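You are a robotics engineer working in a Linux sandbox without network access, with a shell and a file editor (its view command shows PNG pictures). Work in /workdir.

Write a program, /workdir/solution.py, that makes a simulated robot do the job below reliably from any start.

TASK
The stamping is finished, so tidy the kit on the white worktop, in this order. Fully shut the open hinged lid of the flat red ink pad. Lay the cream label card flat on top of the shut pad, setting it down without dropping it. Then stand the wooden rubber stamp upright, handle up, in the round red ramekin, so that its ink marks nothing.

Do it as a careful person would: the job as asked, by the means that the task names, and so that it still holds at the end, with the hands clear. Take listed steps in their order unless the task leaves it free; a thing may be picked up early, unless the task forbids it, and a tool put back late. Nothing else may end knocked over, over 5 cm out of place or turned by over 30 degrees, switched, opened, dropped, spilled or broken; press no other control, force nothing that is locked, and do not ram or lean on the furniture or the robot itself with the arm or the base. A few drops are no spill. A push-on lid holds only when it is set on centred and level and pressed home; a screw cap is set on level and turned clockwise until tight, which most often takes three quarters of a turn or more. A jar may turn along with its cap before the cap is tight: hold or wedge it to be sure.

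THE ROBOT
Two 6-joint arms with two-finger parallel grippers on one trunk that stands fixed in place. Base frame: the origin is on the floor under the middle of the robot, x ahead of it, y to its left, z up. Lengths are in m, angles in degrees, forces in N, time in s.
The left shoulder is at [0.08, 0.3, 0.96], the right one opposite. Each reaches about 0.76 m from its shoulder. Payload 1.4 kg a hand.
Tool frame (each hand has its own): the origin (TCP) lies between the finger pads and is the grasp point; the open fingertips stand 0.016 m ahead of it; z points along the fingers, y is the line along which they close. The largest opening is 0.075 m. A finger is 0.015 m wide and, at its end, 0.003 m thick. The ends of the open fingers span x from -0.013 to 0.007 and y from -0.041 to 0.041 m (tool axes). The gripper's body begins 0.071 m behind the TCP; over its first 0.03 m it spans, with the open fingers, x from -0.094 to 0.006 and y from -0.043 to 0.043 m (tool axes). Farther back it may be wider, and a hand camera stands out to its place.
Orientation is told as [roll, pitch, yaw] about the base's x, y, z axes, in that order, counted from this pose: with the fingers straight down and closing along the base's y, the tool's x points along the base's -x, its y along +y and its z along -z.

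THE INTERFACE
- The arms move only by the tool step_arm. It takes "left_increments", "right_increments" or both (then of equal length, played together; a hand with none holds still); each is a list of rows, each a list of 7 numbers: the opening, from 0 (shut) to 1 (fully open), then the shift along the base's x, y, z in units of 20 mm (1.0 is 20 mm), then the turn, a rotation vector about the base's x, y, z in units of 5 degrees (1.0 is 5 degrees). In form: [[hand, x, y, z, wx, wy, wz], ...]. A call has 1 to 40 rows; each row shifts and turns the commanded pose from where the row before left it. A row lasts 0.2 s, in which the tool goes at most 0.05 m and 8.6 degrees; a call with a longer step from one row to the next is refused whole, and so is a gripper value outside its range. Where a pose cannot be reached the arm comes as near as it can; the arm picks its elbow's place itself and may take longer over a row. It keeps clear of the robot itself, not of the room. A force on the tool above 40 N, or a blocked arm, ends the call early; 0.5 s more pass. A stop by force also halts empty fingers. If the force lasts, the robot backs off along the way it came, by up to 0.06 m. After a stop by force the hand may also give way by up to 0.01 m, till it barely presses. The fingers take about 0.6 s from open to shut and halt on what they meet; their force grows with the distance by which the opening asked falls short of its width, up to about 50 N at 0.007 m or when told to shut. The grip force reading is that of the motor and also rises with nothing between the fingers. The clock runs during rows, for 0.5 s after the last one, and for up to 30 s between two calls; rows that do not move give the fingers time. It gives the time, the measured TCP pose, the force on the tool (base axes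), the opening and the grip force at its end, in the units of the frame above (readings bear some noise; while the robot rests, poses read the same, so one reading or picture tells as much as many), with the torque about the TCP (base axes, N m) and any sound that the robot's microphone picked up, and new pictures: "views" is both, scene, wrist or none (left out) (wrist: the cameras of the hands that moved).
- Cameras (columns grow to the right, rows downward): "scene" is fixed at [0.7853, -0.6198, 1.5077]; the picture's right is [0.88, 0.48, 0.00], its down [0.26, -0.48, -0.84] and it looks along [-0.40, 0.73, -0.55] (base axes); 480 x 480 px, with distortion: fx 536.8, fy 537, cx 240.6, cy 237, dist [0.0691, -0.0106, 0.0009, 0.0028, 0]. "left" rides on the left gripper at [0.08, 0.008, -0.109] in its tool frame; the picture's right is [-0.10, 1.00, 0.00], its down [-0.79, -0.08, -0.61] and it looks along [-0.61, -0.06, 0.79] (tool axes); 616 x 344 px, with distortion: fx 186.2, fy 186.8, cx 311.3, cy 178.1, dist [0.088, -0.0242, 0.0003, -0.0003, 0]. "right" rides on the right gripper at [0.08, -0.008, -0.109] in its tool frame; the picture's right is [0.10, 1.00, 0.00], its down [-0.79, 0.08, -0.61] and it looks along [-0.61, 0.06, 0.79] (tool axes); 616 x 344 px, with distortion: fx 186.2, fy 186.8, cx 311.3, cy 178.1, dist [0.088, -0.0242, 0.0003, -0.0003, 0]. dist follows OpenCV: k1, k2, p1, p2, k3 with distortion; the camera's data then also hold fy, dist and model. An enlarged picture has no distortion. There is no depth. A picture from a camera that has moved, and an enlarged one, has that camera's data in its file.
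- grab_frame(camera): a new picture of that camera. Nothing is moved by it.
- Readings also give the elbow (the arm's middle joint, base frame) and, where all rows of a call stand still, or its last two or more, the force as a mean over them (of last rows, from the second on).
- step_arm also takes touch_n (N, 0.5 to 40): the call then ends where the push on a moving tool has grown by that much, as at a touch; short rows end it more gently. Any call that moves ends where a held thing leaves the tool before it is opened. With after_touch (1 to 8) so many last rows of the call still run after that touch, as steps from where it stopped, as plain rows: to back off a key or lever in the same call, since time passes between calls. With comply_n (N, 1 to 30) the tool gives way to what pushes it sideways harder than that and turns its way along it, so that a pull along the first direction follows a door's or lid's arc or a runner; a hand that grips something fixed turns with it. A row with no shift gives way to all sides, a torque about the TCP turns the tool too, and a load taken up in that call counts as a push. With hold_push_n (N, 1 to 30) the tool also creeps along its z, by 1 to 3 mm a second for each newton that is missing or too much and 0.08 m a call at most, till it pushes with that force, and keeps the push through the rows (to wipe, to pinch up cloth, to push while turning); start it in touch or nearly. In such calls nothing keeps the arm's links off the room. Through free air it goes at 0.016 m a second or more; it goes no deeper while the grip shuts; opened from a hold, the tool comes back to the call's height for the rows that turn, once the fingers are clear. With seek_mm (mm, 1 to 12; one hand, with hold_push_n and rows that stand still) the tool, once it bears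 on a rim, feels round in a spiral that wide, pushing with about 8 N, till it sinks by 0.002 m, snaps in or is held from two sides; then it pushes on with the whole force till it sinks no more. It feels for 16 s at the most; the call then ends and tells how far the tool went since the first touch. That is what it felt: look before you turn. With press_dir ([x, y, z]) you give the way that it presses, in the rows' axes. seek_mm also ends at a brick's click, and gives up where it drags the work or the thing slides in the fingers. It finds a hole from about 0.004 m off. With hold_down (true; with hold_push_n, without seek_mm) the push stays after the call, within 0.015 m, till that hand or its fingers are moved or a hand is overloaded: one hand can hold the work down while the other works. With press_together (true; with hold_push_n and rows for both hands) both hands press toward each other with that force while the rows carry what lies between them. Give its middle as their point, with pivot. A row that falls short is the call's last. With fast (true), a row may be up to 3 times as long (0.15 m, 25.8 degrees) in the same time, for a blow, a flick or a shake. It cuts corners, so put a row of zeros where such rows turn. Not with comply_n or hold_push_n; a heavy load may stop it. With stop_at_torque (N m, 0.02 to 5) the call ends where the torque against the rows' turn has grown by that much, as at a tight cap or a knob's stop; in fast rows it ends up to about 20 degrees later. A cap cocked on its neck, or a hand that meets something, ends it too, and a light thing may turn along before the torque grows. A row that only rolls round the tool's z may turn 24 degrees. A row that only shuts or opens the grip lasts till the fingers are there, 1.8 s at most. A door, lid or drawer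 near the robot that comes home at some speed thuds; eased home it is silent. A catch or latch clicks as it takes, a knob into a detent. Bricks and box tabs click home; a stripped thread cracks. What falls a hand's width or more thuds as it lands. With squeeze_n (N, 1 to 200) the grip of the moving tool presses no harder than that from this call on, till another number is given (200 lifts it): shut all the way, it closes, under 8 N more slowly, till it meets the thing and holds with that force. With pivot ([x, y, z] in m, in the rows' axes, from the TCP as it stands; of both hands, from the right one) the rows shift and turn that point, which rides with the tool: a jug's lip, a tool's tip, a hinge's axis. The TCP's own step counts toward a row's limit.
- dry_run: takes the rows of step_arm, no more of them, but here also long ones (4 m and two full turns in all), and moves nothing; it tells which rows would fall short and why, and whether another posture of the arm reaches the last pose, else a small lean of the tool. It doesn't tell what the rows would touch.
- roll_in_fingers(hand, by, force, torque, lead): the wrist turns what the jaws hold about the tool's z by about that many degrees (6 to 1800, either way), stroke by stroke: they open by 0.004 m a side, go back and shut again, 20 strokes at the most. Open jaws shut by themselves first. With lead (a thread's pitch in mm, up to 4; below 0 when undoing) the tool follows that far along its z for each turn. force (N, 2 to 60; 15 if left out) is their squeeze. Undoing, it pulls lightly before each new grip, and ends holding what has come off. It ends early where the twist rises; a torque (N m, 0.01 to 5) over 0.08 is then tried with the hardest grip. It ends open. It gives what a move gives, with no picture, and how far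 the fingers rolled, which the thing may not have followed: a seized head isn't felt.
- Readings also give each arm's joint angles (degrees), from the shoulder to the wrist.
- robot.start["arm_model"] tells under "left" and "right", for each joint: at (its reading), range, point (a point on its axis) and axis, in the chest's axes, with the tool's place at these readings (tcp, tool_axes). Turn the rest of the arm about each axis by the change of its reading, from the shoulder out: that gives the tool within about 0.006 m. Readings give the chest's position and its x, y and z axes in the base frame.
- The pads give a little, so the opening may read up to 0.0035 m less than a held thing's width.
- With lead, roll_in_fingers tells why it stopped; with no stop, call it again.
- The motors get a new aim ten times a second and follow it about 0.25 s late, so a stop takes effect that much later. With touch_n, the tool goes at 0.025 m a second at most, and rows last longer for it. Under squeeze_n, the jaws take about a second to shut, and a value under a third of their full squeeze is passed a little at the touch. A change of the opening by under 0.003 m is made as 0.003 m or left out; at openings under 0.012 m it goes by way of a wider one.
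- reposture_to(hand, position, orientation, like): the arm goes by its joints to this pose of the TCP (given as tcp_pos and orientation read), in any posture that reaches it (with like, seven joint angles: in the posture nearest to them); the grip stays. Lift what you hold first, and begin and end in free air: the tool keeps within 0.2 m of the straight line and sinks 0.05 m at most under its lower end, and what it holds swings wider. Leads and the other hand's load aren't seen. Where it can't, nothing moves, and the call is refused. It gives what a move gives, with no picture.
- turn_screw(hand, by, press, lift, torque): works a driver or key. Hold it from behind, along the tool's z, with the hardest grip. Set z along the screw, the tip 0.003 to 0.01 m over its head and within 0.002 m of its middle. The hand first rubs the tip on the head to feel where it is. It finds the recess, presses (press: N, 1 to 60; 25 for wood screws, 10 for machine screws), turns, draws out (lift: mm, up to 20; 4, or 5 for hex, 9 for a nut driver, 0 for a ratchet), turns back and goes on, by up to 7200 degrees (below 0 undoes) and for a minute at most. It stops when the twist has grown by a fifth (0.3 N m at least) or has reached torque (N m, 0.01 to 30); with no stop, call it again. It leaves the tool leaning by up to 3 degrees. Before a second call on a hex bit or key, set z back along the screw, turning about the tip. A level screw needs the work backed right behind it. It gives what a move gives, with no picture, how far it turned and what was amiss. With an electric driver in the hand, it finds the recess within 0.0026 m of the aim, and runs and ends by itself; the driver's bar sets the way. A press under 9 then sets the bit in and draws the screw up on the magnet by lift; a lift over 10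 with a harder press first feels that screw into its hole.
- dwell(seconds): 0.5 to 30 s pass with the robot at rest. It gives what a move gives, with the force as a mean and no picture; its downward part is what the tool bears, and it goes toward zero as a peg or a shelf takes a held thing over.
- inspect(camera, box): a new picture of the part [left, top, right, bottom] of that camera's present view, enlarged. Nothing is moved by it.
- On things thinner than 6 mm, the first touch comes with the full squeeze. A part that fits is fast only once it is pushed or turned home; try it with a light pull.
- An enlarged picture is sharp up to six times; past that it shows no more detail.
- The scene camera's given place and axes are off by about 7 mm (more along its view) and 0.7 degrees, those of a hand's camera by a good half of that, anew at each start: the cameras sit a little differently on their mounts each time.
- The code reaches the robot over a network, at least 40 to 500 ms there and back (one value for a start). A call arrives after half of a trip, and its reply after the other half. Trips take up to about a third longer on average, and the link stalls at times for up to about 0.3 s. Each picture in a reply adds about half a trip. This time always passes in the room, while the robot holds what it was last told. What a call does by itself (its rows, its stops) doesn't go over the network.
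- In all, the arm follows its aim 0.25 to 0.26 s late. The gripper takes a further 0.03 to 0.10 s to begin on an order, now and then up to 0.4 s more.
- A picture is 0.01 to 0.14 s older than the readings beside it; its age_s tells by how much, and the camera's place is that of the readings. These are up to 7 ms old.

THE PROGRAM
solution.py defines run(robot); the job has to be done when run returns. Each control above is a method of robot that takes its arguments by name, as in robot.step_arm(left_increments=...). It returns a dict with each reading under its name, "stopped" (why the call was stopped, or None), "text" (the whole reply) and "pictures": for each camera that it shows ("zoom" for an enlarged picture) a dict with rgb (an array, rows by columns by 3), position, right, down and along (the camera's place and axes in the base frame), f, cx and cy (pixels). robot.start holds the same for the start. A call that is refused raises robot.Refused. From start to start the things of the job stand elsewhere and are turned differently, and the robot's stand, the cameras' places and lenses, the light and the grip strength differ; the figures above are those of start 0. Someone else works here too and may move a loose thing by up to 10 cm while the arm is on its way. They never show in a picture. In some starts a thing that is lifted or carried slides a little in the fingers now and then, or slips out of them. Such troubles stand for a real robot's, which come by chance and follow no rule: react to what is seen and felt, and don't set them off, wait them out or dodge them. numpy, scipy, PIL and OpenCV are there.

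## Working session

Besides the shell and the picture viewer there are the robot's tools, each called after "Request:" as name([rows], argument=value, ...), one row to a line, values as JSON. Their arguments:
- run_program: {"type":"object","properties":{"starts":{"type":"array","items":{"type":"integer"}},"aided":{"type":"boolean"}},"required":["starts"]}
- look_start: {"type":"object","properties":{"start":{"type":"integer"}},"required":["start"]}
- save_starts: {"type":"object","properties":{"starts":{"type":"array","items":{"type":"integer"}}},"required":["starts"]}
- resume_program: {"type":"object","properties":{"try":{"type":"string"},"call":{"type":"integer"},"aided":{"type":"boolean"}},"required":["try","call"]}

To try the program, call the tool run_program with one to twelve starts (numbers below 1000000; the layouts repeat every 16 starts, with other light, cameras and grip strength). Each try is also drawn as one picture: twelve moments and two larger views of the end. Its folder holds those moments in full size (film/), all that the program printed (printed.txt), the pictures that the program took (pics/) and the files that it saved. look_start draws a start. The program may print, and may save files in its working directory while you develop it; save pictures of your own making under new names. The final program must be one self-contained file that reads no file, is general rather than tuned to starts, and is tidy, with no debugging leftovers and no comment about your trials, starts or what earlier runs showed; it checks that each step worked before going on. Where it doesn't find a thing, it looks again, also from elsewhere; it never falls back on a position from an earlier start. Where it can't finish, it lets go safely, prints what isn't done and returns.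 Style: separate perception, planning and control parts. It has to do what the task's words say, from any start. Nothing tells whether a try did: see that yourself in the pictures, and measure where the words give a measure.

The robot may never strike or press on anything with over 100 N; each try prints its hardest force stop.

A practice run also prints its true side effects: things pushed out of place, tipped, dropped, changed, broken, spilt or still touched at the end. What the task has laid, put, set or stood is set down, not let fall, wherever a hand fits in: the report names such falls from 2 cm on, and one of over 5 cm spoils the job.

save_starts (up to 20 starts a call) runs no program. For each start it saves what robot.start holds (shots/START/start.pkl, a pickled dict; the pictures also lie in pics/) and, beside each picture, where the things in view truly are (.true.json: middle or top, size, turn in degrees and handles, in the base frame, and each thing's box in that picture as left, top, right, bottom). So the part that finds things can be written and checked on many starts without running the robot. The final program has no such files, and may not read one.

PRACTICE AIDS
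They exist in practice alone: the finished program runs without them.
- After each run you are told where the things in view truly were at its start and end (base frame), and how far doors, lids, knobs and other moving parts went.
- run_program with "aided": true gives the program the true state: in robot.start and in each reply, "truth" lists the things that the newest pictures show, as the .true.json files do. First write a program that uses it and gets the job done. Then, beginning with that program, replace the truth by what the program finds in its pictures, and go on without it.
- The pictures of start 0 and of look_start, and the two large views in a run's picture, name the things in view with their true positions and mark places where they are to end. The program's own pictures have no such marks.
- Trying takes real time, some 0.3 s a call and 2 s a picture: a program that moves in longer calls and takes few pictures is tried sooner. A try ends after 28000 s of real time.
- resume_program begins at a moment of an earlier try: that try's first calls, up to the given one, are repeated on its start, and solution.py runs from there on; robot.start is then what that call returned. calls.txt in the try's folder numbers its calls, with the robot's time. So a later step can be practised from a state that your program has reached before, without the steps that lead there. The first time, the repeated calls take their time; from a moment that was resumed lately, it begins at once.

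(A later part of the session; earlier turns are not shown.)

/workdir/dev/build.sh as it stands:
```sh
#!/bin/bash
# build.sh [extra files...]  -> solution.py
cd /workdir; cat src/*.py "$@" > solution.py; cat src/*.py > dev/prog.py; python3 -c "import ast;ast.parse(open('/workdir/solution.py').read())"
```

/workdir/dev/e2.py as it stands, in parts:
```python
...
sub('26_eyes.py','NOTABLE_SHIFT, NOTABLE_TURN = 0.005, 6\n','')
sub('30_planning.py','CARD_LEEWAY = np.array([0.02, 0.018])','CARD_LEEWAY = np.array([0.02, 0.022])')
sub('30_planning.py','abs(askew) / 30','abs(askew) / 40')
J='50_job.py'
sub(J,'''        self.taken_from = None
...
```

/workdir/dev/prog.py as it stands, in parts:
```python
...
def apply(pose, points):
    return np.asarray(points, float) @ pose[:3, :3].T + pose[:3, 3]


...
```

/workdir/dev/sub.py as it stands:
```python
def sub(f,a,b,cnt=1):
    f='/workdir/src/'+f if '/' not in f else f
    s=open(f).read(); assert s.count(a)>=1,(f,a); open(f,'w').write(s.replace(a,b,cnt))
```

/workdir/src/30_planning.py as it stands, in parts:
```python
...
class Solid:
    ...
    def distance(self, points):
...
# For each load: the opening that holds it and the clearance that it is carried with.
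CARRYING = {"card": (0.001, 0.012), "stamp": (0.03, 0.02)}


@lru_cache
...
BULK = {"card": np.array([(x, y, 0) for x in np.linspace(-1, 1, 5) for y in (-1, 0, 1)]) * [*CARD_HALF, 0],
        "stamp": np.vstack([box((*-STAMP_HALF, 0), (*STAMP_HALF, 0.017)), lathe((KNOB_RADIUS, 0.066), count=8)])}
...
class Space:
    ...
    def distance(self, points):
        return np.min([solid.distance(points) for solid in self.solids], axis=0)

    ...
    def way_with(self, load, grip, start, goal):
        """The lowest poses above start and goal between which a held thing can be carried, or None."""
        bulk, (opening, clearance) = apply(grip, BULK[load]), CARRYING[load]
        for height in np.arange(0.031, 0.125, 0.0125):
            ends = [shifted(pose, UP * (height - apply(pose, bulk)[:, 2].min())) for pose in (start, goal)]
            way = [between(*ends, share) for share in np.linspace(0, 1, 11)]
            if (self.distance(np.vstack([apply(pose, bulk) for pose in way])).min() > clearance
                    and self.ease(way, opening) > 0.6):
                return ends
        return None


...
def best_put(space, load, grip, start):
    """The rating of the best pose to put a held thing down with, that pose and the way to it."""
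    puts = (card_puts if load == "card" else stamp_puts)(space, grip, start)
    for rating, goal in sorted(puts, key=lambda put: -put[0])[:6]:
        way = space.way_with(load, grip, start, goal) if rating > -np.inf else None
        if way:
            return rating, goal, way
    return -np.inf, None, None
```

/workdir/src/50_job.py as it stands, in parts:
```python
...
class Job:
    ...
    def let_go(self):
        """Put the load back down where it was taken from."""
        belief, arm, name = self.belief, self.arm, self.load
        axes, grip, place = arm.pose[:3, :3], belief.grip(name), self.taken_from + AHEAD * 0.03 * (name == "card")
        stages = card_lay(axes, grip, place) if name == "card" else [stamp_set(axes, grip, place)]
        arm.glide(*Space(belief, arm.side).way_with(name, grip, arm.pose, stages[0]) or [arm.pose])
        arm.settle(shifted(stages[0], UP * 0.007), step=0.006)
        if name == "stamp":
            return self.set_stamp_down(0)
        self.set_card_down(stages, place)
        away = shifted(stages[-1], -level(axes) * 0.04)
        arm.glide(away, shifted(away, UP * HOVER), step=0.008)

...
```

```bash
cd /workdir/dev; python3 - <<'E'
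from sub import sub
sub('30_planning.py','''        """The lowest poses above start and goal between which a held thing can be carried, or None."""
        bulk, (opening, clearance) = apply(grip, BULK[load]), CARRYING[load]
''','''        """The ease of carrying a held thing from start to goal, and the low poses above them to go by."""
        bulk, (opening, clearance), best = apply(grip, BULK[load]), CARRYING[load], (-np.inf, None)
''')
sub('30_planning.py','''            if (self.distance(np.vstack([apply(pose, bulk) for pose in way])).min() > clearance
                    and self.ease(way, opening) > 0.6):
                return ends
        return None
''','''            if self.distance(np.vstack([apply(pose, bulk) for pose in way])).min() > clearance:
                best = max(best, (min(self.ease(way, opening), AMPLE_EASE), ends), key=lambda rated: rated[0])
            if best[0] == AMPLE_EASE:
                break
        return best
''')
sub('30_planning.py','''CARRYING = {"card": (0.001, 0.012), "stamp": (0.03, 0.02)}
''','''CARRYING = {"card": (0.001, 0.012), "stamp": (0.03, 0.02)}
AMPLE_EASE = 1.5
''')
sub('30_planning.py','''    puts = (card_puts if load == "card" else stamp_puts)(space, grip, start)
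    for rating, goal in sorted(puts, key=lambda put: -put[0])[:6]:
        way = space.way_with(load, grip, start, goal) if rating > -np.inf else None
        if way:
            return rating, goal, way
    return -np.inf, None, None
''','''    puts, best = (card_puts if load == "card" else stamp_puts)(space, grip, start), (-np.inf, None, None)
    for rating, goal in sorted(puts, key=lambda put: -put[0])[:6]:
        if rating > best[0]:
            ease, way = space.way_with(load, grip, start, goal)
            best = max(best, (rating + ease - AMPLE_EASE, goal, way), key=lambda rated: rated[0])
    return best
''')
sub('50_job.py','way_with(name, grip, arm.pose, stages[0]) or [arm.pose])','way_with(name, grip, arm.pose, stages[0])[1] or [arm.pose])')
E
./build.sh dev/hook.py; export OMP_NUM_THREADS=1 OPENBLAS_NUM_THREADS=1; (python3 mc.py stamp 48 0 -v | awk '{$3=""; print}' | tail -17 | tr '\n' ';' ; python3 mock.py 5 | tail -3) & python3 mc.py card 64 1; wait
```

```text
32 0  l az-7 l45 r0;33 1  l az-3 l45 r0;34 2  l az10 l45 r0;35 3  l az8 l45 r0;36 4  l az13 l45 r0;37 5  l az0 l45 r0;38 6  l az-2 l45 r0;39 7  l az3 l45 r0;40 8  l az31 l45 r0;41 9  l az-17 l45 r0;42 10  l az-17 l45 r0;43 11  l az-4 l55 r0;44 12  l az7 l45 r0;45 13  l az13 l45 r0;46 14  l az2 l45 r0;47 15  l az6 l55 r0;stamp failed  of 48 0.6s each;Done: the pad is shut, the card lies on it and the stamp stands in the ramekin.
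tip16 press28 drag37 drag48 pinch58 put69 grasp84 put95 review116 calls 125 sim 118s real 23s
   card [-7. -2. 18.] stamp [-0. -0.  8.] lid 0
card failed 0 of 64 2.7s each
```

```bash
cd /workdir/dev; sed -i 's/^AMPLE_EASE = 1.5/AMPLE_EASE = 1.8/' ../src/30_planning.py; ./build.sh dev/hook.py; export OMP_NUM_THREADS=1 OPENBLAS_NUM_THREADS=1; (python3 mc.py stamp 48 0 -v | awk '{$3=""; print}' | tail -17 | tr '\n' ';'; python3 mc.py stamp 96 1 ) & python3 mc.py card 64 1; wait
```

```text
32 0  l az-7 l55 r0;33 1  l az-3 l45 r0;34 2  l az10 l45 r0;35 3  l az8 l45 r0;36 4  l az13 l45 r0;37 5  l az0 l55 r0;38 6  l az-2 l45 r0;39 7  l az3 l45 r0;40 8  l az31 l45 r0;41 9  l az-17 l45 r0;42 10  l az-17 l45 r0;43 11  l az-4 l55 r0;44 12  l az7 l45 r0;45 13  l az13 l45 r0;46 14  l az2 l45 r0;47 15  l az6 l55 r0;stamp failed  of 48 0.7s each;stamp failed 0 of 96 0.8s each
card failed 0 of 64 3.4s each
```

Request:
run_program(starts=[252,256,257,258,262,263,264,266], aided=true)

```text
start 252: the program ran to its end; ended at 220 s after 167 calls; force stops 0; side effects: none; picture: runs/030_start252/film.png
truly, at the start (base frame, m): ink pad lid middle [0.616, -0.081, 0.955], turned to 92.2 degrees (shut 0.0, open 180.0); label card middle [0.451, -0.013, 0.911], turned 110.0 degrees; ink pad middle [0.602, -0.041, 0.917], turned -160.0 degrees; rubber stamp middle [0.47, 0.35, 0.949], turned -9.0 degrees; ramekin middle [0.63, 0.209, 0.933], turned -162.0 degrees; dish cloth middle [0.536, -0.281, 0.911], its own corners [[0.381, -0.122, 0.911], [0.378, -0.425, 0.911], [0.682, -0.433, 0.911], [0.684, -0.131, 0.911]], 100% lying open; sponge middle [0.54, -0.495, 0.926]; top drawer middle [0.624, 0.017, 0.786], slid to 0.0 (shut 0.0, open 0.475)
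truly, at the end (base frame, m): ink pad lid middle [0.61, -0.034, 0.925], turned to 0.0 degrees (shut 0.0, open 180.0); label card middle [0.611, -0.048, 0.928], turned 164.0 degrees; ink pad middle [0.61, -0.035, 0.917], turned -161.0 degrees; rubber stamp middle [0.63, 0.21, 0.957], turned -25.0 degrees; ramekin middle [0.63, 0.209, 0.933], turned -162.0 degrees; dish cloth middle [0.536, -0.281, 0.911], its own corners [[0.381, -0.122, 0.911], [0.378, -0.425, 0.911], [0.682, -0.433, 0.911], [0.684, -0.131, 0.911]], 100% lying open
truly, parts that move: ink pad lid turns from 0 (shut) to 180 (open) degrees: 92.2 at the start, -0 to 92.2 on the way, 0 at the end; top drawer slides from 0 (shut) to 475 (open) mm: 0 at the start, 0 to 0 on the way, 0 at the end; kettle switch turns from 0 (shut) to 14 (open) degrees: 0 at the start, 0 to 0 on the way, 0 at the end; second drawer slides from 0 (shut) to 475 (open) mm: 0 at the start, 0 to 0 on the way, 0 at the end; kettle lid turns from 0 (shut) to 82 (open) degrees: -0 at the start, -0 to -0 on the way, -0 at the end
Done: the pad is shut, the card lies on it and the stamp stands in the ramekin.
tip22 press34 drag47 drag61 drag73 pinch85 put100 grasp121 put134 review160 calls 167 sim 220s real 273s

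start 256: the program ran to its end; ended at 258 s after 147 calls; force stops 0; side effects: ink pad was pushed out of place; picture: runs/030_start256/film.png
truly, at the start (base frame, m): ink pad lid middle [0.642, 0.049, 0.955], turned to 92.2 degrees (shut 0.0, open 180.0); label card middle [0.424, 0.064, 0.911], turned 127.0 degrees; ink pad middle [0.659, 0.089, 0.917], turned 157.0 degrees; rubber stamp middle [0.426, 0.255, 0.949], turned -152.0 degrees; ramekin middle [0.627, 0.289, 0.933], turned -110.0 degrees; sponge middle [0.54, -0.395, 0.926]; dish cloth middle [0.536, -0.181, 0.911], its own corners [[0.381, -0.022, 0.911], [0.378, -0.325, 0.911], [0.682, -0.333, 0.911], [0.684, -0.031, 0.911]], 100% lying open; top drawer middle [0.624, 0.117, 0.786], slid to 0.0 (shut 0.0, open 0.475); second drawer middle [0.624, 0.117, 0.641], slid to 0.0 (shut 0.0, open 0.475)
truly, at the end (base frame, m): ink pad lid middle [0.733, 0.1, 0.925], turned to 0.0 degrees (shut 0.0, open 180.0); label card middle [0.672, 0.06, 0.916], turned 151.0 degrees; ink pad middle [0.733, 0.1, 0.917], turned 153.0 degrees; rubber stamp middle [0.426, 0.255, 0.949], turned -152.0 degrees; ramekin middle [0.627, 0.289, 0.933], turned -110.0 degrees; dish cloth middle [0.536, -0.181, 0.911], its own corners [[0.381, -0.022, 0.911], [0.378, -0.325, 0.911], [0.682, -0.333, 0.911], [0.684, -0.031, 0.911]], 100% lying open; sponge middle [0.54, -0.395, 0.926]
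truly, parts that move: ink pad lid turns from 0 (shut) to 180 (open) degrees: 92.2 at the start, 0 to 92.2 on the way, 0 at the end; top drawer slides from 0 (shut) to 475 (open) mm: 0 at the start, 0 to 0 on the way, 0 at the end; second drawer slides from 0 (shut) to 475 (open) mm: 0 at the start, 0 to 0 on the way, 0 at the end; kettle switch turns from 0 (shut) to 14 (open) degrees: 0 at the start, 0 to 0 on the way, 0 at the end; kettle lid turns from 0 (shut) to 82 (open) degrees: -0 at the start, -0 to -0 on the way, -0 at the end
Looking anew: no hand has the reach and the room to slide the card
Looking anew: no hand has the reach and the room to slide the card
Not done: lay the card on the pad; stand the stamp in the ramekin; see that it all holds (no hand has the reach and the room to slide the card).
tip20 press34 drag45 pinch57 put66 drag100 drag122 drag144 calls 147 sim 258s real 325s

start 257: the program ran to its end; ended at 339 s after 255 calls; force stops 0; side effects: ink pad was pushed out of place; picture: runs/030_start257/film.png
truly, at the start (base frame, m): ink pad lid middle [0.558, 0.06, 0.955], turned to 92.2 degrees (shut 0.0, open 180.0); label card middle [0.497, 0.108, 0.911], turned -42.0 degrees; ink pad middle [0.601, 0.06, 0.917], turned 90.0 degrees; rubber stamp middle [0.615, 0.262, 0.949], turned -77.0 degrees; ramekin middle [0.512, 0.344, 0.933], turned -7.0 degrees; dish cloth middle [0.536, -0.231, 0.911], its own corners [[0.381, -0.072, 0.911], [0.378, -0.375, 0.911], [0.682, -0.383, 0.911], [0.684, -0.081, 0.911]], 100% lying open; sponge middle [0.54, -0.445, 0.926]; top drawer middle [0.624, 0.067, 0.786], slid to 0.0 (shut 0.0, open 0.475)
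truly, at the end (base frame, m): ink pad lid middle [0.686, -0.033, 0.925], turned to 0.0 degrees (shut 0.0, open 180.0); label card middle [0.666, -0.034, 0.929], turned -95.0 degrees; ink pad middle [0.685, -0.033, 0.917], turned 82.0 degrees; rubber stamp middle [0.514, 0.344, 0.957], turned -68.0 degrees; ramekin middle [0.512, 0.344, 0.933], turned -7.0 degrees; dish cloth middle [0.536, -0.231, 0.911], its own corners [[0.381, -0.072, 0.911], [0.378, -0.375, 0.911], [0.682, -0.383, 0.911], [0.684, -0.089, 0.911]], 100% lying open; sponge middle [0.54, -0.445, 0.926]
truly, parts that move: ink pad lid turns from 0 (shut) to 180 (open) degrees: 92.2 at the start, -0 to 92.2 on the way, 0 at the end; top drawer slides from 0 (shut) to 475 (open) mm: 0 at the start, 0 to 0 on the way, 0 at the end; kettle switch turns from 0 (shut) to 14 (open) degrees: 0 at the start, 0 to 0 on the way, 0 at the end; second drawer slides from 0 (shut) to 475 (open) mm: 0 at the start, 0 to 0 on the way, 0 at the end; kettle lid turns from 0 (shut) to 82 (open) degrees: -0 at the start, -0 to -0 on the way, -0 at the end
The card is not in the fingers.
Done: the pad is shut, the card lies on it and the stamp stands in the ramekin.
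tip17 press29 drag39 pinch56 put66 drag86 drag101 drag115 pinch129 drag146 drag161 pinch172 put187 grasp205 put217 review248 calls 255 sim 339s real 463s

start 258: the program ran to its end; ended at 235 s after 187 calls; force stops 0; side effects: none; picture: runs/030_start258/film.png
truly, at the start (base frame, m): ink pad lid middle [0.378, 0.134, 0.955], turned to 92.2 degrees (shut 0.0, open 180.0); label card middle [0.457, 0.034, 0.911], turned 84.0 degrees; ink pad middle [0.418, 0.147, 0.917], turned 108.0 degrees; rubber stamp middle [0.444, 0.368, 0.949], turned -107.0 degrees; ramekin middle [0.566, 0.29, 0.933], turned -158.0 degrees; sponge middle [0.49, -0.445, 0.926]; dish cloth middle [0.486, -0.231, 0.911], its own corners [[0.331, -0.072, 0.911], [0.328, -0.375, 0.911], [0.632, -0.383, 0.911], [0.634, -0.081, 0.911]], 100% lying open; kraft soap box middle [0.71, 0.33, 0.926], turned -90.0 degrees; top drawer middle [0.574, 0.067, 0.786], slid to 0.0 (shut 0.0, open 0.475); kraft soap box middle [0.71, 0.18, 0.926], turned -90.0 degrees
truly, at the end (base frame, m): ink pad lid middle [0.402, 0.143, 0.925], turned to 0.0 degrees (shut 0.0, open 180.0); label card middle [0.386, 0.134, 0.928], turned 110.0 degrees; ink pad middle [0.401, 0.143, 0.917], turned 106.0 degrees; rubber stamp middle [0.567, 0.289, 0.957], turned -117.0 degrees; ramekin middle [0.565, 0.29, 0.933], turned -158.0 degrees; dish cloth middle [0.486, -0.231, 0.911], its own corners [[0.331, -0.072, 0.911], [0.328, -0.375, 0.911], [0.632, -0.383, 0.911], [0.634, -0.081, 0.911]], 100% lying open; sponge middle [0.49, -0.445, 0.926]
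truly, parts that move: ink pad lid turns from 0 (shut) to 180 (open) degrees: 92.2 at the start, -0 to 92.2 on the way, 0 at the end; top drawer slides from 0 (shut) to 475 (open) mm: 0 at the start, 0 to 0 on the way, 0 at the end; kettle switch turns from 0 (shut) to 14 (open) degrees: 0 at the start, 0 to 0 on the way, 0 at the end; second drawer slides from 0 (shut) to 475 (open) mm: 0 at the start, 0 to 0 on the way, 0 at the end; kettle lid turns from 0 (shut) to 82 (open) degrees: -0 at the start, -0 to -0 on the way, -0 at the end
Done: the pad is shut, the card lies on it and the stamp stands in the ramekin.
tip23 press35 drag47 drag60 drag81 drag96 drag108 pinch120 put129 grasp146 put159 review180 calls 187 sim 235s real 313s

start 262: the program ran to its end; ended at 228 s after 173 calls; force stops 0; side effects: none; picture: runs/030_start262/film.png
truly, at the start (base frame, m): ink pad lid middle [0.653, 0.092, 0.955], turned to 92.2 degrees (shut 0.0, open 180.0); label card middle [0.544, -0.044, 0.911], turned 97.0 degrees; ink pad middle [0.613, 0.106, 0.917], turned -109.0 degrees; rubber stamp middle [0.495, 0.283, 0.949], turned -109.0 degrees; ramekin middle [0.632, 0.28, 0.933], turned -79.0 degrees; dish cloth middle [0.536, -0.281, 0.911], its own corners [[0.381, -0.122, 0.911], [0.378, -0.425, 0.911], [0.682, -0.433, 0.911], [0.684, -0.131, 0.911]], 100% lying open; sponge middle [0.54, -0.495, 0.926]; top drawer middle [0.624, 0.017, 0.786], slid to 0.0 (shut 0.0, open 0.475)
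truly, at the end (base frame, m): ink pad lid middle [0.612, 0.107, 0.925], turned to 0.0 degrees (shut 0.0, open 180.0); label card middle [0.619, 0.104, 0.928], turned 71.0 degrees; ink pad middle [0.613, 0.107, 0.917], turned -109.0 degrees; rubber stamp middle [0.632, 0.28, 0.957], turned -108.0 degrees; ramekin middle [0.632, 0.28, 0.933], turned -79.0 degrees; dish cloth middle [0.536, -0.281, 0.911], its own corners [[0.381, -0.122, 0.911], [0.378, -0.425, 0.911], [0.682, -0.433, 0.911], [0.684, -0.131, 0.911]], 100% lying open
truly, parts that move: ink pad lid turns from 0 (shut) to 180 (open) degrees: 92.2 at the start, -0 to 92.2 on the way, 0 at the end; top drawer slides from 0 (shut) to 475 (open) mm: 0 at the start, 0 to 0 on the way, 0 at the end; kettle switch turns from 0 (shut) to 14 (open) degrees: 0 at the start, 0 to 0 on the way, 0 at the end; second drawer slides from 0 (shut) to 475 (open) mm: 0 at the start, 0 to 0 on the way, 0 at the end; kettle lid turns from 0 (shut) to 82 (open) degrees: -0 at the start, -0 to -0 on the way, -0 at the end; third drawer slides from 0 (shut) to 475 (open) mm: 0 at the start, 0 to 0 on the way, 0 at the end
Done: the pad is shut, the card lies on it and the stamp stands in the ramekin.
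tip17 press30 drag42 drag60 drag75 pinch88 drag93 pinch107 put116 grasp134 put144 review166 calls 173 sim 228s real 254s

start 263: the program ran to its end; ended at 173 s after 132 calls; force stops 0; side effects: none; picture: runs/030_start263/film.png
truly, at the start (base frame, m): ink pad lid middle [0.587, 0.028, 0.955], turned to 92.2 degrees (shut 0.0, open 180.0); label card middle [0.43, 0.076, 0.911], turned -2.0 degrees; ink pad middle [0.544, 0.027, 0.917], turned -88.0 degrees; rubber stamp middle [0.476, 0.328, 0.949], turned 157.0 degrees; ramekin middle [0.614, 0.323, 0.933], turned 31.0 degrees; dish cloth middle [0.536, -0.231, 0.911], its own corners [[0.381, -0.072, 0.911], [0.378, -0.375, 0.911], [0.682, -0.383, 0.911], [0.684, -0.081, 0.911]], 100% lying open; sponge middle [0.54, -0.445, 0.926]; top drawer middle [0.624, 0.067, 0.786], slid to 0.0 (shut 0.0, open 0.475)
truly, at the end (base frame, m): ink pad lid middle [0.54, 0.028, 0.925], turned to -0.0 degrees (shut 0.0, open 180.0); label card middle [0.552, 0.022, 0.928], turned -71.0 degrees; ink pad middle [0.541, 0.028, 0.917], turned -89.0 degrees; rubber stamp middle [0.617, 0.322, 0.957], turned 155.0 degrees; ramekin middle [0.614, 0.323, 0.933], turned 31.0 degrees; dish cloth middle [0.536, -0.231, 0.911], its own corners [[0.381, -0.072, 0.911], [0.378, -0.375, 0.911], [0.682, -0.383, 0.911], [0.684, -0.081, 0.911]], 100% lying open; sponge middle [0.54, -0.445, 0.926]
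truly, parts that move: ink pad lid turns from 0 (shut) to 180 (open) degrees: 92.2 at the start, -0 to 92.2 on the way, -0 at the end; top drawer slides from 0 (shut) to 475 (open) mm: 0 at the start, 0 to 0 on the way, 0 at the end; kettle switch turns from 0 (shut) to 14 (open) degrees: 0 at the start, 0 to 0 on the way, 0 at the end; second drawer slides from 0 (shut) to 475 (open) mm: 0 at the start, 0 to 0 on the way, 0 at the end
Done: the pad is shut, the card lies on it and the stamp stands in the ramekin.
tip20 press34 drag44 pinch55 put64 grasp85 put95 review122 calls 132 sim 173s real 231s

start 264: the program ran to its end; ended at 193 s after 137 calls; force stops 0; side effects: none; picture: runs/030_start264/film.png
truly, at the start (base frame, m): ink pad lid middle [0.602, 0.378, 0.955], turned to 92.2 degrees (shut 0.0, open 180.0); label card middle [0.461, 0.109, 0.911], turned 106.0 degrees; ink pad middle [0.592, 0.337, 0.917], turned -13.0 degrees; rubber stamp middle [0.368, 0.494, 0.949], turned 121.0 degrees; ramekin middle [0.479, 0.487, 0.933], turned 173.0 degrees; sponge middle [0.49, -0.345, 0.926]; top drawer middle [0.574, 0.167, 0.786], slid to 0.0 (shut 0.0, open 0.475); kraft soap box middle [0.71, 0.28, 0.926], turned -90.0 degrees; dish cloth middle [0.486, -0.131, 0.911], its own corners [[0.331, 0.028, 0.911], [0.328, -0.275, 0.911], [0.632, -0.283, 0.911], [0.634, 0.019, 0.911]], 100% lying open; kraft soap box middle [0.71, 0.43, 0.926], turned -90.0 degrees
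truly, at the end (base frame, m): ink pad lid middle [0.594, 0.339, 0.925], turned to 0.0 degrees (shut 0.0, open 180.0); label card middle [0.603, 0.358, 0.929], turned 166.0 degrees; ink pad middle [0.594, 0.34, 0.917], turned -13.0 degrees; rubber stamp middle [0.481, 0.488, 0.957], turned 112.0 degrees; ramekin middle [0.479, 0.487, 0.933], turned 173.0 degrees; dish cloth middle [0.486, -0.131, 0.911], its own corners [[0.331, 0.028, 0.911], [0.328, -0.275, 0.911], [0.632, -0.283, 0.911], [0.634, 0.019, 0.911]], 100% lying open; sponge middle [0.49, -0.345, 0.926]
truly, parts that move: ink pad lid turns from 0 (shut) to 180 (open) degrees: 92.2 at the start, -0 to 92.2 on the way, 0 at the end; top drawer slides from 0 (shut) to 475 (open) mm: 0 at the start, 0 to 0 on the way, 0 at the end; kettle switch turns from 0 (shut) to 14 (open) degrees: 0 at the start, 0 to 0 on the way, 0 at the end; second drawer slides from 0 (shut) to 475 (open) mm: 0 at the start, 0 to 0 on the way, 0 at the end
Done: the pad is shut, the card lies on it and the stamp stands in the ramekin.
tip13 press25 drag35 drag49 pinch60 put73 grasp89 put105 review129 calls 137 sim 192s real 258s

start 266: the program ran to its end; ended at 191 s after 131 calls; force stops 1, the hardest at 40 N; side effects: none; picture: runs/030_start266/film.png
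truly, at the start (base frame, m): ink pad lid middle [0.615, 0.185, 0.955], turned to 92.2 degrees (shut 0.0, open 180.0); label card middle [0.437, 0.064, 0.911], turned -145.0 degrees; ink pad middle [0.609, 0.143, 0.917], turned -8.0 degrees; rubber stamp middle [0.423, 0.186, 0.949], turned 69.0 degrees; ramekin middle [0.474, 0.387, 0.933], turned 100.0 degrees; dish cloth middle [0.536, -0.231, 0.911], its own corners [[0.381, -0.072, 0.911], [0.378, -0.375, 0.911], [0.682, -0.383, 0.911], [0.684, -0.081, 0.911]], 100% lying open; sponge middle [0.54, -0.445, 0.926]; top drawer middle [0.624, 0.067, 0.786], slid to 0.0 (shut 0.0, open 0.475)
truly, at the end (base frame, m): ink pad lid middle [0.611, 0.144, 0.925], turned to 0.0 degrees (shut 0.0, open 180.0); label card middle [0.611, 0.161, 0.928], turned -172.0 degrees; ink pad middle [0.612, 0.145, 0.917], turned -9.0 degrees; rubber stamp middle [0.477, 0.387, 0.957], turned 99.0 degrees; ramekin middle [0.474, 0.387, 0.933], turned 100.0 degrees; dish cloth middle [0.536, -0.231, 0.911], its own corners [[0.381, -0.072, 0.911], [0.378, -0.375, 0.911], [0.682, -0.383, 0.911], [0.684, -0.081, 0.911]], 100% lying open; sponge middle [0.54, -0.445, 0.926]
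truly, parts that move: ink pad lid turns from 0 (shut) to 180 (open) degrees: 92.2 at the start, 0 to 92.2 on the way, 0 at the end; top drawer slides from 0 (shut) to 475 (open) mm: 0 at the start, 0 to 0 on the way, 0 at the end; second drawer slides from 0 (shut) to 475 (open) mm: 0 at the start, 0 to 0 on the way, 0 at the end; kettle switch turns from 0 (shut) to 14 (open) degrees: 0 at the start, 0 to 0 on the way, 0 at the end
Done: the pad is shut, the card lies on it and the stamp stands in the ramekin.
tip20 press33 drag49 pinch61 put70 grasp89 put100 review124 calls 131 sim 190s real 242s
```

```bash
cd /workdir; ls runs | tail -8; cat dev/lg.sh
```

```text
030_start258
030_start262
030_start263
030_start264
030_start266
x014_start107
x018_start204
x019_start214
#!/bin/bash
# lg.sh run [drop-pattern things] : compact log
sed -E "s/ (${2:-ra|st})\([^)]*\)//g; s/ +/ /g; s/, /,/g" /workdir/runs/$1/log.txt | awk '{ if ($4=="settle" && $1==last) next; last=$1; print }'
```

```bash
cd /workdir; cat src/50_job.py
```

```text
# ======================================================================================
# The job
# ======================================================================================

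ATTEMPTS = 4
PRESS_FORCES = (3, 6, 9, 12, 16, 20, 25, 30)
DRAG_FORCE = 5
PAD_LEEWAY = 0.04  # how far the pad may be left from where the hand found it
STAMP_SQUEEZE = 30
LEAST_WIDTH = {"card": 0.0002, "stamp": 0.012}


class Job:
    def __init__(self, robot):
        self.eyes = Eyes(robot)
        self.belief = self.eyes.belief
        self.arms = {side: Arm(robot, self.belief, side) for side in SIDES}
        self.arm = self.arms["left"]
        self.taken_from, self.drag_force, self.pad_shove = None, DRAG_FORCE, np.zeros(3)
        self.alarms, self.unseen = Counter(), set()

    @property
    def idle_side(self):
        return SIDES[self.arm.side == "left"]

    @property
    def load(self):
        return next((name for name in BULK if self.belief.holder(name)), None)

    def use(self, side):
        """Hand the work to one arm; the other withdraws to where it watches."""
        if side != self.arm.side:
            self.withdraw()
            self.arm = self.arms[side]
        return self.arm

    def withdraw(self):
        self.arm.travel(WATCH_POSES[self.arm.side], FULL_OPENING)

    def stand_back(self):
        """Put down what is held and withdraw."""
        with suppress(Interrupted):
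            if self.load:
                self.let_go()
            self.withdraw()

    def persist(self, step, done, tries, complaint):
        """Repeat a step till it has had its effect; get clear after a stop and look anew at a dead end."""
        dead_ends = 0
        for _ in range(tries):
            if done():
                return
            try:
                step()
            except Interrupted as reason:
                print(f"A move was stopped: {reason}")
                self.get_clear()
            except Failed as reason:
                dead_ends += 1
                if dead_ends > 2:
                    raise
                print(f"Looking anew: {reason}")
                self.stand_back()
                self.survey()
        if not done():
            raise Failed(complaint)

    def get_clear(self):
        with suppress(Interrupted):
            self.arm.lift_off(0.02)
        if self.load:
            self.still_holds()

    # ---- looking

    def look_from(self, side, pose):
        """Take an open hand to a pose to look from, or as near to it as the arm gets."""
        with suppress(Interrupted):
            self.use(side).travel(pose, FULL_OPENING)
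            self.eyes.measure_fingers(side)

    def survey(self):
        """Raise the hands and look until everything has been found."""
        for side, arm in self.arms.items():
            with suppress(Interrupted):
                if arm.tip[2] < 0.08:
                    arm.glide(shifted(arm.pose, (-0.025, 0, 0.09 - arm.tip[2])), step=0.03)
                arm.travel(WATCH_POSES[side], FULL_OPENING)
            self.eyes.measure_fingers(side)
        everything, seen = (*THINGS, "edge"), set()
        for camera in ("scene", *SIDES):
            seen |= self.eyes.look(camera, everything)
        for count, (side, pose) in enumerate(LOOKOUTS, 1):
            self.look_from(side, pose)
            seen |= self.eyes.look(side, everything)
            self.eyes.forget(self.eyes.moved)
            self.eyes.moved.clear()
            missing = {name for name in everything if not self.eyes.sure_of(name)}
            if count >= 2 and not missing:
                return
        if missing - seen:
            raise Failed("could not find: " + ", ".join(sorted(missing - seen)))

    def overview(self):
        """Refresh where everything stands, with the cameras that are not at work."""
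        middle = np.mean([self.belief.place(name) for name in THINGS], axis=0)
        self.eyes.look("scene", doubted=THINGS)
        self.eyes.zoom(self.idle_side, middle, doubted=THINGS, half_width=0.2)

    def glance(self, *names, witnesses=1):
        """Look with the working hand, then with the other cameras till enough have seen each thing.

        Returns the things that none saw. A thing seen in its place is not sought by the next camera;
        one seen elsewhere takes a witness more.
        """
        place, seen = np.mean([self.belief.place(name) for name in names], axis=0), Counter()
        self.eyes.moved.clear()
        for camera in (self.arm.side, "scene", self.idle_side):
            seen.update(self.eyes.zoom(camera, place, [n for n in names if not seen[n] or n in self.eyes.moved]))
            if all(seen[name] >= max(1, witnesses + (name in self.eyes.moved)) for name in names):
                break
        return [name for name in names if not seen[name]]

    def find(self, *names, witnesses=1):
        """Look at things until they are seen at rest, if need be from elsewhere and all over the worktop."""
        misses = 0
        for _ in range(len(LOOKOUTS) + ATTEMPTS):
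            missing = self.glance(*names, witnesses=witnesses)
            if not missing:
                if not self.eyes.moved & set(names):
                    return
                self.arm.wait(1)
                witnesses = 0
                continue
            if misses == len(LOOKOUTS):
                break
            if misses:
                self.eyes.forget(missing)
            if self.load:
                self.arm.glide(shifted(self.arm.pose, UP * 0.02 - level(self.arm.pose[:3, :3]) * 0.01))
            else:
                self.look_from(*LOOKOUTS[misses])
            self.eyes.look(self.arm.side, missing)
            misses += 1
        raise Failed("lost sight of the " + " and the ".join(names))

    def still_there(self, name, leeway=0.008):
        """A last look before touching a thing. One that no camera sees from here is doubted only once."""
        before, alarms = self.belief.pose(name), self.alarms[name]
        if self.glance(name):
            self.unseen ^= {name}
            return name not in self.unseen
        gone = self.belief.has_left(name, before, leeway + 0.002 * alarms, 8 + alarms)
        self.alarms[name] += gone
        self.unseen.discard(name)
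        return not gone

    def approach(self, names, plan, hover, opening):
        """Plan, take the hand to the plan's hover pose and look; gives no posture if things were elsewhere."""
        self.overview()
        posture = plan()
        goal = hover(posture.axes)
        self.use(posture.side).travel(goal, opening)
        before = [self.belief.pose(name) for name in names]
        self.find(*names)
        if any(self.belief.has_left(name, pose, 0.015, 10) for name, pose in zip(names, before)):
            return None
        if self.arm.side != posture.side or gap_between(self.arm.pose, goal)[0] > 0.025:
            self.use(posture.side).travel(goal, opening)
        return posture.axes

    # ---- pushing and carrying

    def push(self, name, start, end):
        """Lower the shut fingertips beside a thing, push it with them and lift them off."""
        self.arm.settle(start, step=0.01)
        self.arm.brush(end, step=0.003)
        self.arm.glide(start, shifted(start, UP * HOVER), step=0.01)
        self.belief.expect(name, shifted(self.belief.pose(name), 0.6 * (end - start)[:3, 3]))

    def take(self, name, grip=None):
        """Note that the fingers have shut on a thing, as it stood or in the given grip; tells whether they did."""
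        self.taken_from = self.belief.place(name) * (1, 1, 0)
        if grip is None:
            self.belief.hand_over(name, self.arm.side)
        else:
            self.belief.expect(name, self.arm.pose @ grip, holder=self.arm.side)
        return self.still_holds()

    def still_holds(self):
        """Tell by the fingers' width whether the load is there; if it is not, find where it lies."""
        name, arm = self.load, self.arm
        if arm.width > LEAST_WIDTH[name]:
            return True
        pose = self.belief.pose(name)
        print(f"The {name} is not in the fingers.")
        self.belief.expect(name, standing((*pose[:2, 3], 0), yaw_of(pose)))
        arm.grip(0.045, squeeze_n=200)
        arm.glide(shifted(arm.pose, -arm.pose[:3, 2] * 0.045), shifted(arm.pose, UP * 0.04 - arm.pose[:3, 2] * 0.06))
        self.find(name)
        return False

    def bring(self, target, start):
        """Carry the load to above its target and look; gives the pose to put it down with, unless things changed."""
        belief, name = self.belief, self.load
        _, goal, way = best_put(Space(belief, self.arm.side), name, belief.grip(name), start)
        if way is None:
            raise Failed(f"the hand has not the reach and the room to bring the {name} to the {target}")
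        self.arm.glide(way[0], step=0.008)
        self.arm.glide(way[1])
        if not self.still_holds():
            return None
        before = belief.pose(target)
        self.find(target)
        return None if belief.has_left(target, before, 0.015, 10) else goal

    def touch_down(self, height):
        """Lower the load till its lowest point has come down to a height."""
        for _ in range(3):
            gap = apply(self.belief.pose(self.load), BULK[self.load])[:, 2].min() - height
            if gap < 0.0005:
                return
            self.arm.brush(shifted(self.arm.aimed, -UP * (gap + 0.0015)), step=0.003)

    def set_card_down(self, stages, place):
        """Touch the card's far end down and lower its near end between the parting fingers."""
        arm, card = self.arm, self.belief.pose("card")
        self.touch_down(place[2])
        self.belief.expect("card", standing(place, yaw_of(frame(righting(card)) @ card)))
        lag = np.clip((arm.pose - arm.aimed)[2, 3], 0, 0.005)
        for pose, opening in zip(stages[1:], LAY_OPENINGS[1:]):
            arm.brush(shifted(pose, -UP * lag), step=0.004, opening=opening)

    def set_stamp_down(self, height):
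        """Touch the stamp down, open the fingers and draw them back."""
        self.touch_down(height)
        stamp = self.belief.pose("stamp")
        self.belief.expect("stamp", standing((*stamp[:2, 3], height), yaw_of(stamp)))
        self.arm.grip(0.055, rows=4, squeeze_n=200)
        self.arm.glide(stamp_released(self.arm.pose), step=0.01)

    def let_go(self):
        """Put the load back down where it was taken from."""
        belief, arm, name = self.belief, self.arm, self.load
        axes, grip, place = arm.pose[:3, :3], belief.grip(name), self.taken_from + AHEAD * 0.03 * (name == "card")
        stages = card_lay(axes, grip, place) if name == "card" else [stamp_set(axes, grip, place)]
        arm.glide(*Space(belief, arm.side).way_with(name, grip, arm.pose, stages[0])[1] or [arm.pose])
        arm.settle(shifted(stages[0], UP * 0.007), step=0.006)
        if name == "stamp":
            return self.set_stamp_down(0)
        self.set_card_down(stages, place)
        away = shifted(stages[-1], -level(axes) * 0.04)
        arm.glide(away, shifted(away, UP * HOVER), step=0.008)

    # ---- step 1: the lid

    def pad_is_shut(self):
        return self.belief.things["pad"].angle == 0

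    @contextmanager
    def pushing_pad(self):
        """Add up how far the pad goes while the hand is on it."""
        before = self.belief.place("pad")
        yield
        self.pad_shove += (self.belief.place("pad") - before) * (1, 1, 0)

    def shut_pad(self):
        self.persist(lambda: self.tip_lid() if self.belief.angle("pad") > 20 else self.press_lid(),
                     self.pad_is_shut, 3 * ATTEMPTS, "the lid does not stay shut")
        try:
            self.persist(self.return_pad, lambda: np.linalg.norm(self.pad_shove) < PAD_LEEWAY, ATTEMPTS, "it stays off")
        except Failed as reason:
            print(f"Not done: push the pad back to its place ({reason}).")

    def tip_lid(self):
        """Push the lid from behind until it falls."""
        belief = self.belief
        axes = self.approach(["pad"], lambda: plan_lid_sweep(belief), lambda axes: lid_sweep(belief, axes)[0], 0)
        if axes is None:
            return
        _, over, ready, *arc = lid_sweep(belief, axes)
        for pose in (over, ready):
            self.arm.glide(pose)
            if not self.still_there("pad"):
                self.arm.glide(shifted(pose, UP * 0.035), step=0.035)
                return self.find("pad")
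        with self.pushing_pad():
            self.arm.brush(*arc, step=0.008)
            belief.expect("pad", belief.pose("pad"), 4)
            self.arm.glide(shifted(arc[-1], UP * 0.035), step=0.035)
            self.find("pad")

    def press_lid(self):
        """Press the lid harder and harder until its catch clicks, and see that it is then down."""
        belief = self.belief
        axes = self.approach(["pad"], lambda: plan_lid_press(belief),
                             lambda axes: touching(lid_catch(belief) + UP * HOVER, axes), 0)
        if axes is None or belief.angle("pad") > 20:
            return
        arm, forces = self.arm, list(PRESS_FORCES)
        pose = touching(lid_catch(belief) - UP * 0.001, axes)
        arm.settle(shifted(pose, UP * 0.006), tolerance=0.0025)
        if not self.still_there("pad", 0.011):
            arm.lift_off(HOVER)
            return self.find("pad")
        with self.pushing_pad():
            with suppress(Interrupted):
                while forces and not arm.clicked and arm.pose[2, 3] > pose[2, 3] - 0.013:
                    arm.press(pose, forces.pop(0))
            arm.lift_off(HOVER)
            belief.expect("pad", belief.pose("pad"), 1)
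            self.find("pad")
        if arm.clicked and belief.angle("pad") < 5 or not forces and belief.angle("pad") < 1.8:
            belief.expect("pad", belief.pose("pad"), 0)
        arm.clicked = False

    def return_pad(self):
        """Push the shut pad back toward its place after it has shifted under the hand."""
        stroke = partial(pad_return, self.belief, self.pad_shove)
        axes = self.approach(["pad"], lambda: plan_push(self.belief, "pad", stroke),
                             lambda axes: shifted(stroke(axes)[0], UP * HOVER), 0)
        if axes is not None:
            with self.pushing_pad():
                self.push("pad", *stroke(axes))
                self.find("pad")

    # ---- step 2: the card

    def card_is_laid(self, leeway=CARD_LEEWAY):
        offset = card_off_centre(self.belief)
        return offset is not None and (abs(offset) < leeway).all()

    def lay_card(self):
        nudges = []

        def step():
            if self.load:
                self.put_card(self.arm.pose)
            elif card_off_centre(self.belief) is not None:
                nudges.append(self.nudge_card())
            elif card_can_be_pinched(self.belief):
                self.pinch_card()
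            else:
                self.drag_card()

        self.persist(step, lambda: self.card_is_laid(CARD_LEEWAY + 0.003 * len(nudges)),
                     6 * ATTEMPTS, "the card does not come to lie on the pad")

    def drag_card(self):
        """Slide the card under the shut fingertips toward the worktop's edge."""
        belief = self.belief
        axes = self.approach(["card"], lambda: plan_card_drag(belief),
                             lambda axes: touching(card_touch(belief) + UP * HOVER, axes), 0)
        if axes is None:
            return
        arm, start, route, gone = self.arm, belief.place("card"), card_drag(belief), np.zeros(3)
        arm.settle(touching(card_touch(belief) + UP * 0.005, axes), tolerance=0.0025)
        arm.press(touching(card_touch(belief), axes), self.drag_force)
        for shift in route if self.still_there("card") else []:
            gone += arm.slide(shift - gone, self.drag_force)
        arm.lift_off(HOVER)
        belief.expect("card", shifted(belief.pose("card"), 0.9 * gone))
        self.find("card")
        followed, way = np.linalg.norm(belief.place("card") - start), np.linalg.norm(gone)
        if followed < 0.15 * way - 0.003 and self.drag_force == 2 * DRAG_FORCE:
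            raise Failed("the card does not slide")
        if followed < 0.6 * way - 0.003:
            self.drag_force = min(self.drag_force + 2, 2 * DRAG_FORCE)

    def pinch_card(self):
        """Take the card by its overhang."""
        belief = self.belief
        axes = self.approach(
            ["card"], lambda: plan_card_pinch(belief),
            lambda axes: shifted(card_pinch(belief, axes)[0], UP * 0.07 - level(axes) * STAND_OFF), PINCH_OPENING)
        if axes is None or not card_can_be_pinched(belief):
            return
        pinch, grip, _ = card_pinch(belief, axes)
        drawn_in = card_drawn_in(belief, pinch)
        self.arm.settle(shifted(pinch, -level(axes) * STAND_OFF), tolerance=0.005)
        self.arm.settle(shifted(pinch, -level(axes) * 0.008), step=0.008, tolerance=0.0025)
        self.arm.settle(pinch, step=0.004)
        self.arm.grip(0, rows=8)
        if self.take("card", grip):
            self.put_card(drawn_in)

    def put_card(self, start):
        """Carry the card to the lid, set it down there and draw the lower finger from under it."""
        belief, arm = self.belief, self.arm
        goal = self.bring("pad", start)
        if goal is None:
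            return
        belief.unsettle("card")
        for camera in ("scene", self.idle_side):
            self.eyes.zoom(camera, belief.place("card"), ["card"], half_width=0.1)
        stages = card_lay(goal[:3, :3], belief.grip("card"), lid_top(belief))
        arm.settle(shifted(stages[0], UP * 0.007), step=0.008, tolerance=0.002)
        if not (self.still_holds() and self.still_there("pad")):
            return
        self.set_card_down(stages, lid_top(belief))
        arm.brush(*card_release(belief, stages[-1]), step=0.005)
        self.find("card", "pad", witnesses=2)

    def nudge_card(self):
        """Push a card that juts out over the lid's rim back onto it."""
        stroke = partial(card_nudge, self.belief)
        axes = self.approach(["card", "pad"], lambda: plan_push(self.belief, "card", stroke),
                             lambda axes: shifted(stroke(axes)[0], UP * HOVER), 0)
        if axes is not None and card_off_centre(self.belief) is not None and not self.card_is_laid():
            self.push("card", *stroke(axes))
            self.find("card", "pad", witnesses=2)

    # ---- step 3: the stamp

    def stamp_is_home(self):
        stamp = self.belief.pose("stamp")
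        offset = stamp[:3, 3] - ramekin_floor(self.belief)
        return not self.load and np.linalg.norm(offset) < 0.016 and tilt_of(stamp) < 10

    def stand_stamp(self):
        self.persist(lambda: self.put_stamp() if self.load else self.grasp_stamp(),
                     self.stamp_is_home, 4 * ATTEMPTS, "the stamp does not come to stand in the ramekin")

    def grasp_stamp(self):
        """Take the stamp by its knob."""
        belief = self.belief

        def short_of(axes, distance):
            return shifted(stamp_grasp(belief, axes), -axes[:, 2] * distance)

        axes = self.approach(["stamp"], lambda: plan_stamp_grasp(belief),
                             lambda axes: short_of(axes, 0.065), FULL_OPENING)
        if axes is None:
            return
        self.arm.settle(short_of(axes, 0.012), step=0.01, tolerance=0.003)
        if not self.still_there("stamp"):
            self.arm.glide(short_of(axes, 0.065))
            return
        self.arm.settle(short_of(axes, 0), step=0.006)
        self.arm.grip(0.04)
        self.arm.grip(0, rows=4, squeeze_n=STAMP_SQUEEZE)
        self.take("stamp")

    def put_stamp(self):
        """Centre the stamp by sight just above the ramekin's rim, lower it straight by stages and let go."""
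        belief, arm = self.belief, self.arm
        goal = self.bring("ramekin", arm.pose)
        if goal is None:
            return

        def above(height):
            return frame(goal[:3, :3], ramekin_floor(belief) + UP * height - goal[:3, :3] @ belief.grip("stamp")[:3, 3])

        def in_line(leeway, witnesses=1):
            if not self.still_holds():
                return False
            self.glance("stamp", "ramekin", witnesses=witnesses)
            offset = belief.place("stamp") - belief.place("ramekin")
            return np.linalg.norm(offset[:2]) < leeway and tilt_of(belief.pose("stamp")) < 7

        arm.settle(above(0.056), step=0.008, tolerance=0.003)
        if not in_line(0.012, witnesses=3):
            return
        for height, leeway in ((0.046, 0.004), (0.028, 0.007), (0.008, 0.009)):
            arm.settle(above(height), step=0.006, tolerance=0.002)
            if not in_line(leeway):
                return
        self.set_stamp_down(RAMEKIN_FLOOR)
        self.find("stamp", "ramekin", witnesses=3)

    # ---- the end

    def review(self):
        """Withdraw and look at the result; redo what has not held."""
        for _ in range(ATTEMPTS):
            self.withdraw()
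            self.overview()
            self.find("pad", "card")
            self.find("stamp", "ramekin")
            if self.card_is_laid(CARD_LEEWAY + 0.006) and self.stamp_is_home():
                return self.withdraw()
            self.lay_card()
            self.stand_stamp()
        raise Failed("the things do not stay where they were put")


def run(robot):
    job = Job(robot)
    steps = [("find the things", job.survey), ("shut the ink pad", job.shut_pad),
             ("lay the card on the pad", job.lay_card), ("stand the stamp in the ramekin", job.stand_stamp),
             ("see that it all holds", job.review)]
    for done, (_, step) in enumerate(steps):
        try:
            step()
        except Exception as reason:
            print(f"Not done: {'; '.join(words for words, _ in steps[done:])} ({reason}).")
            return job.stand_back()
    print("Done: the pad is shut, the card lies on it and the stamp stands in the ramekin.")
```

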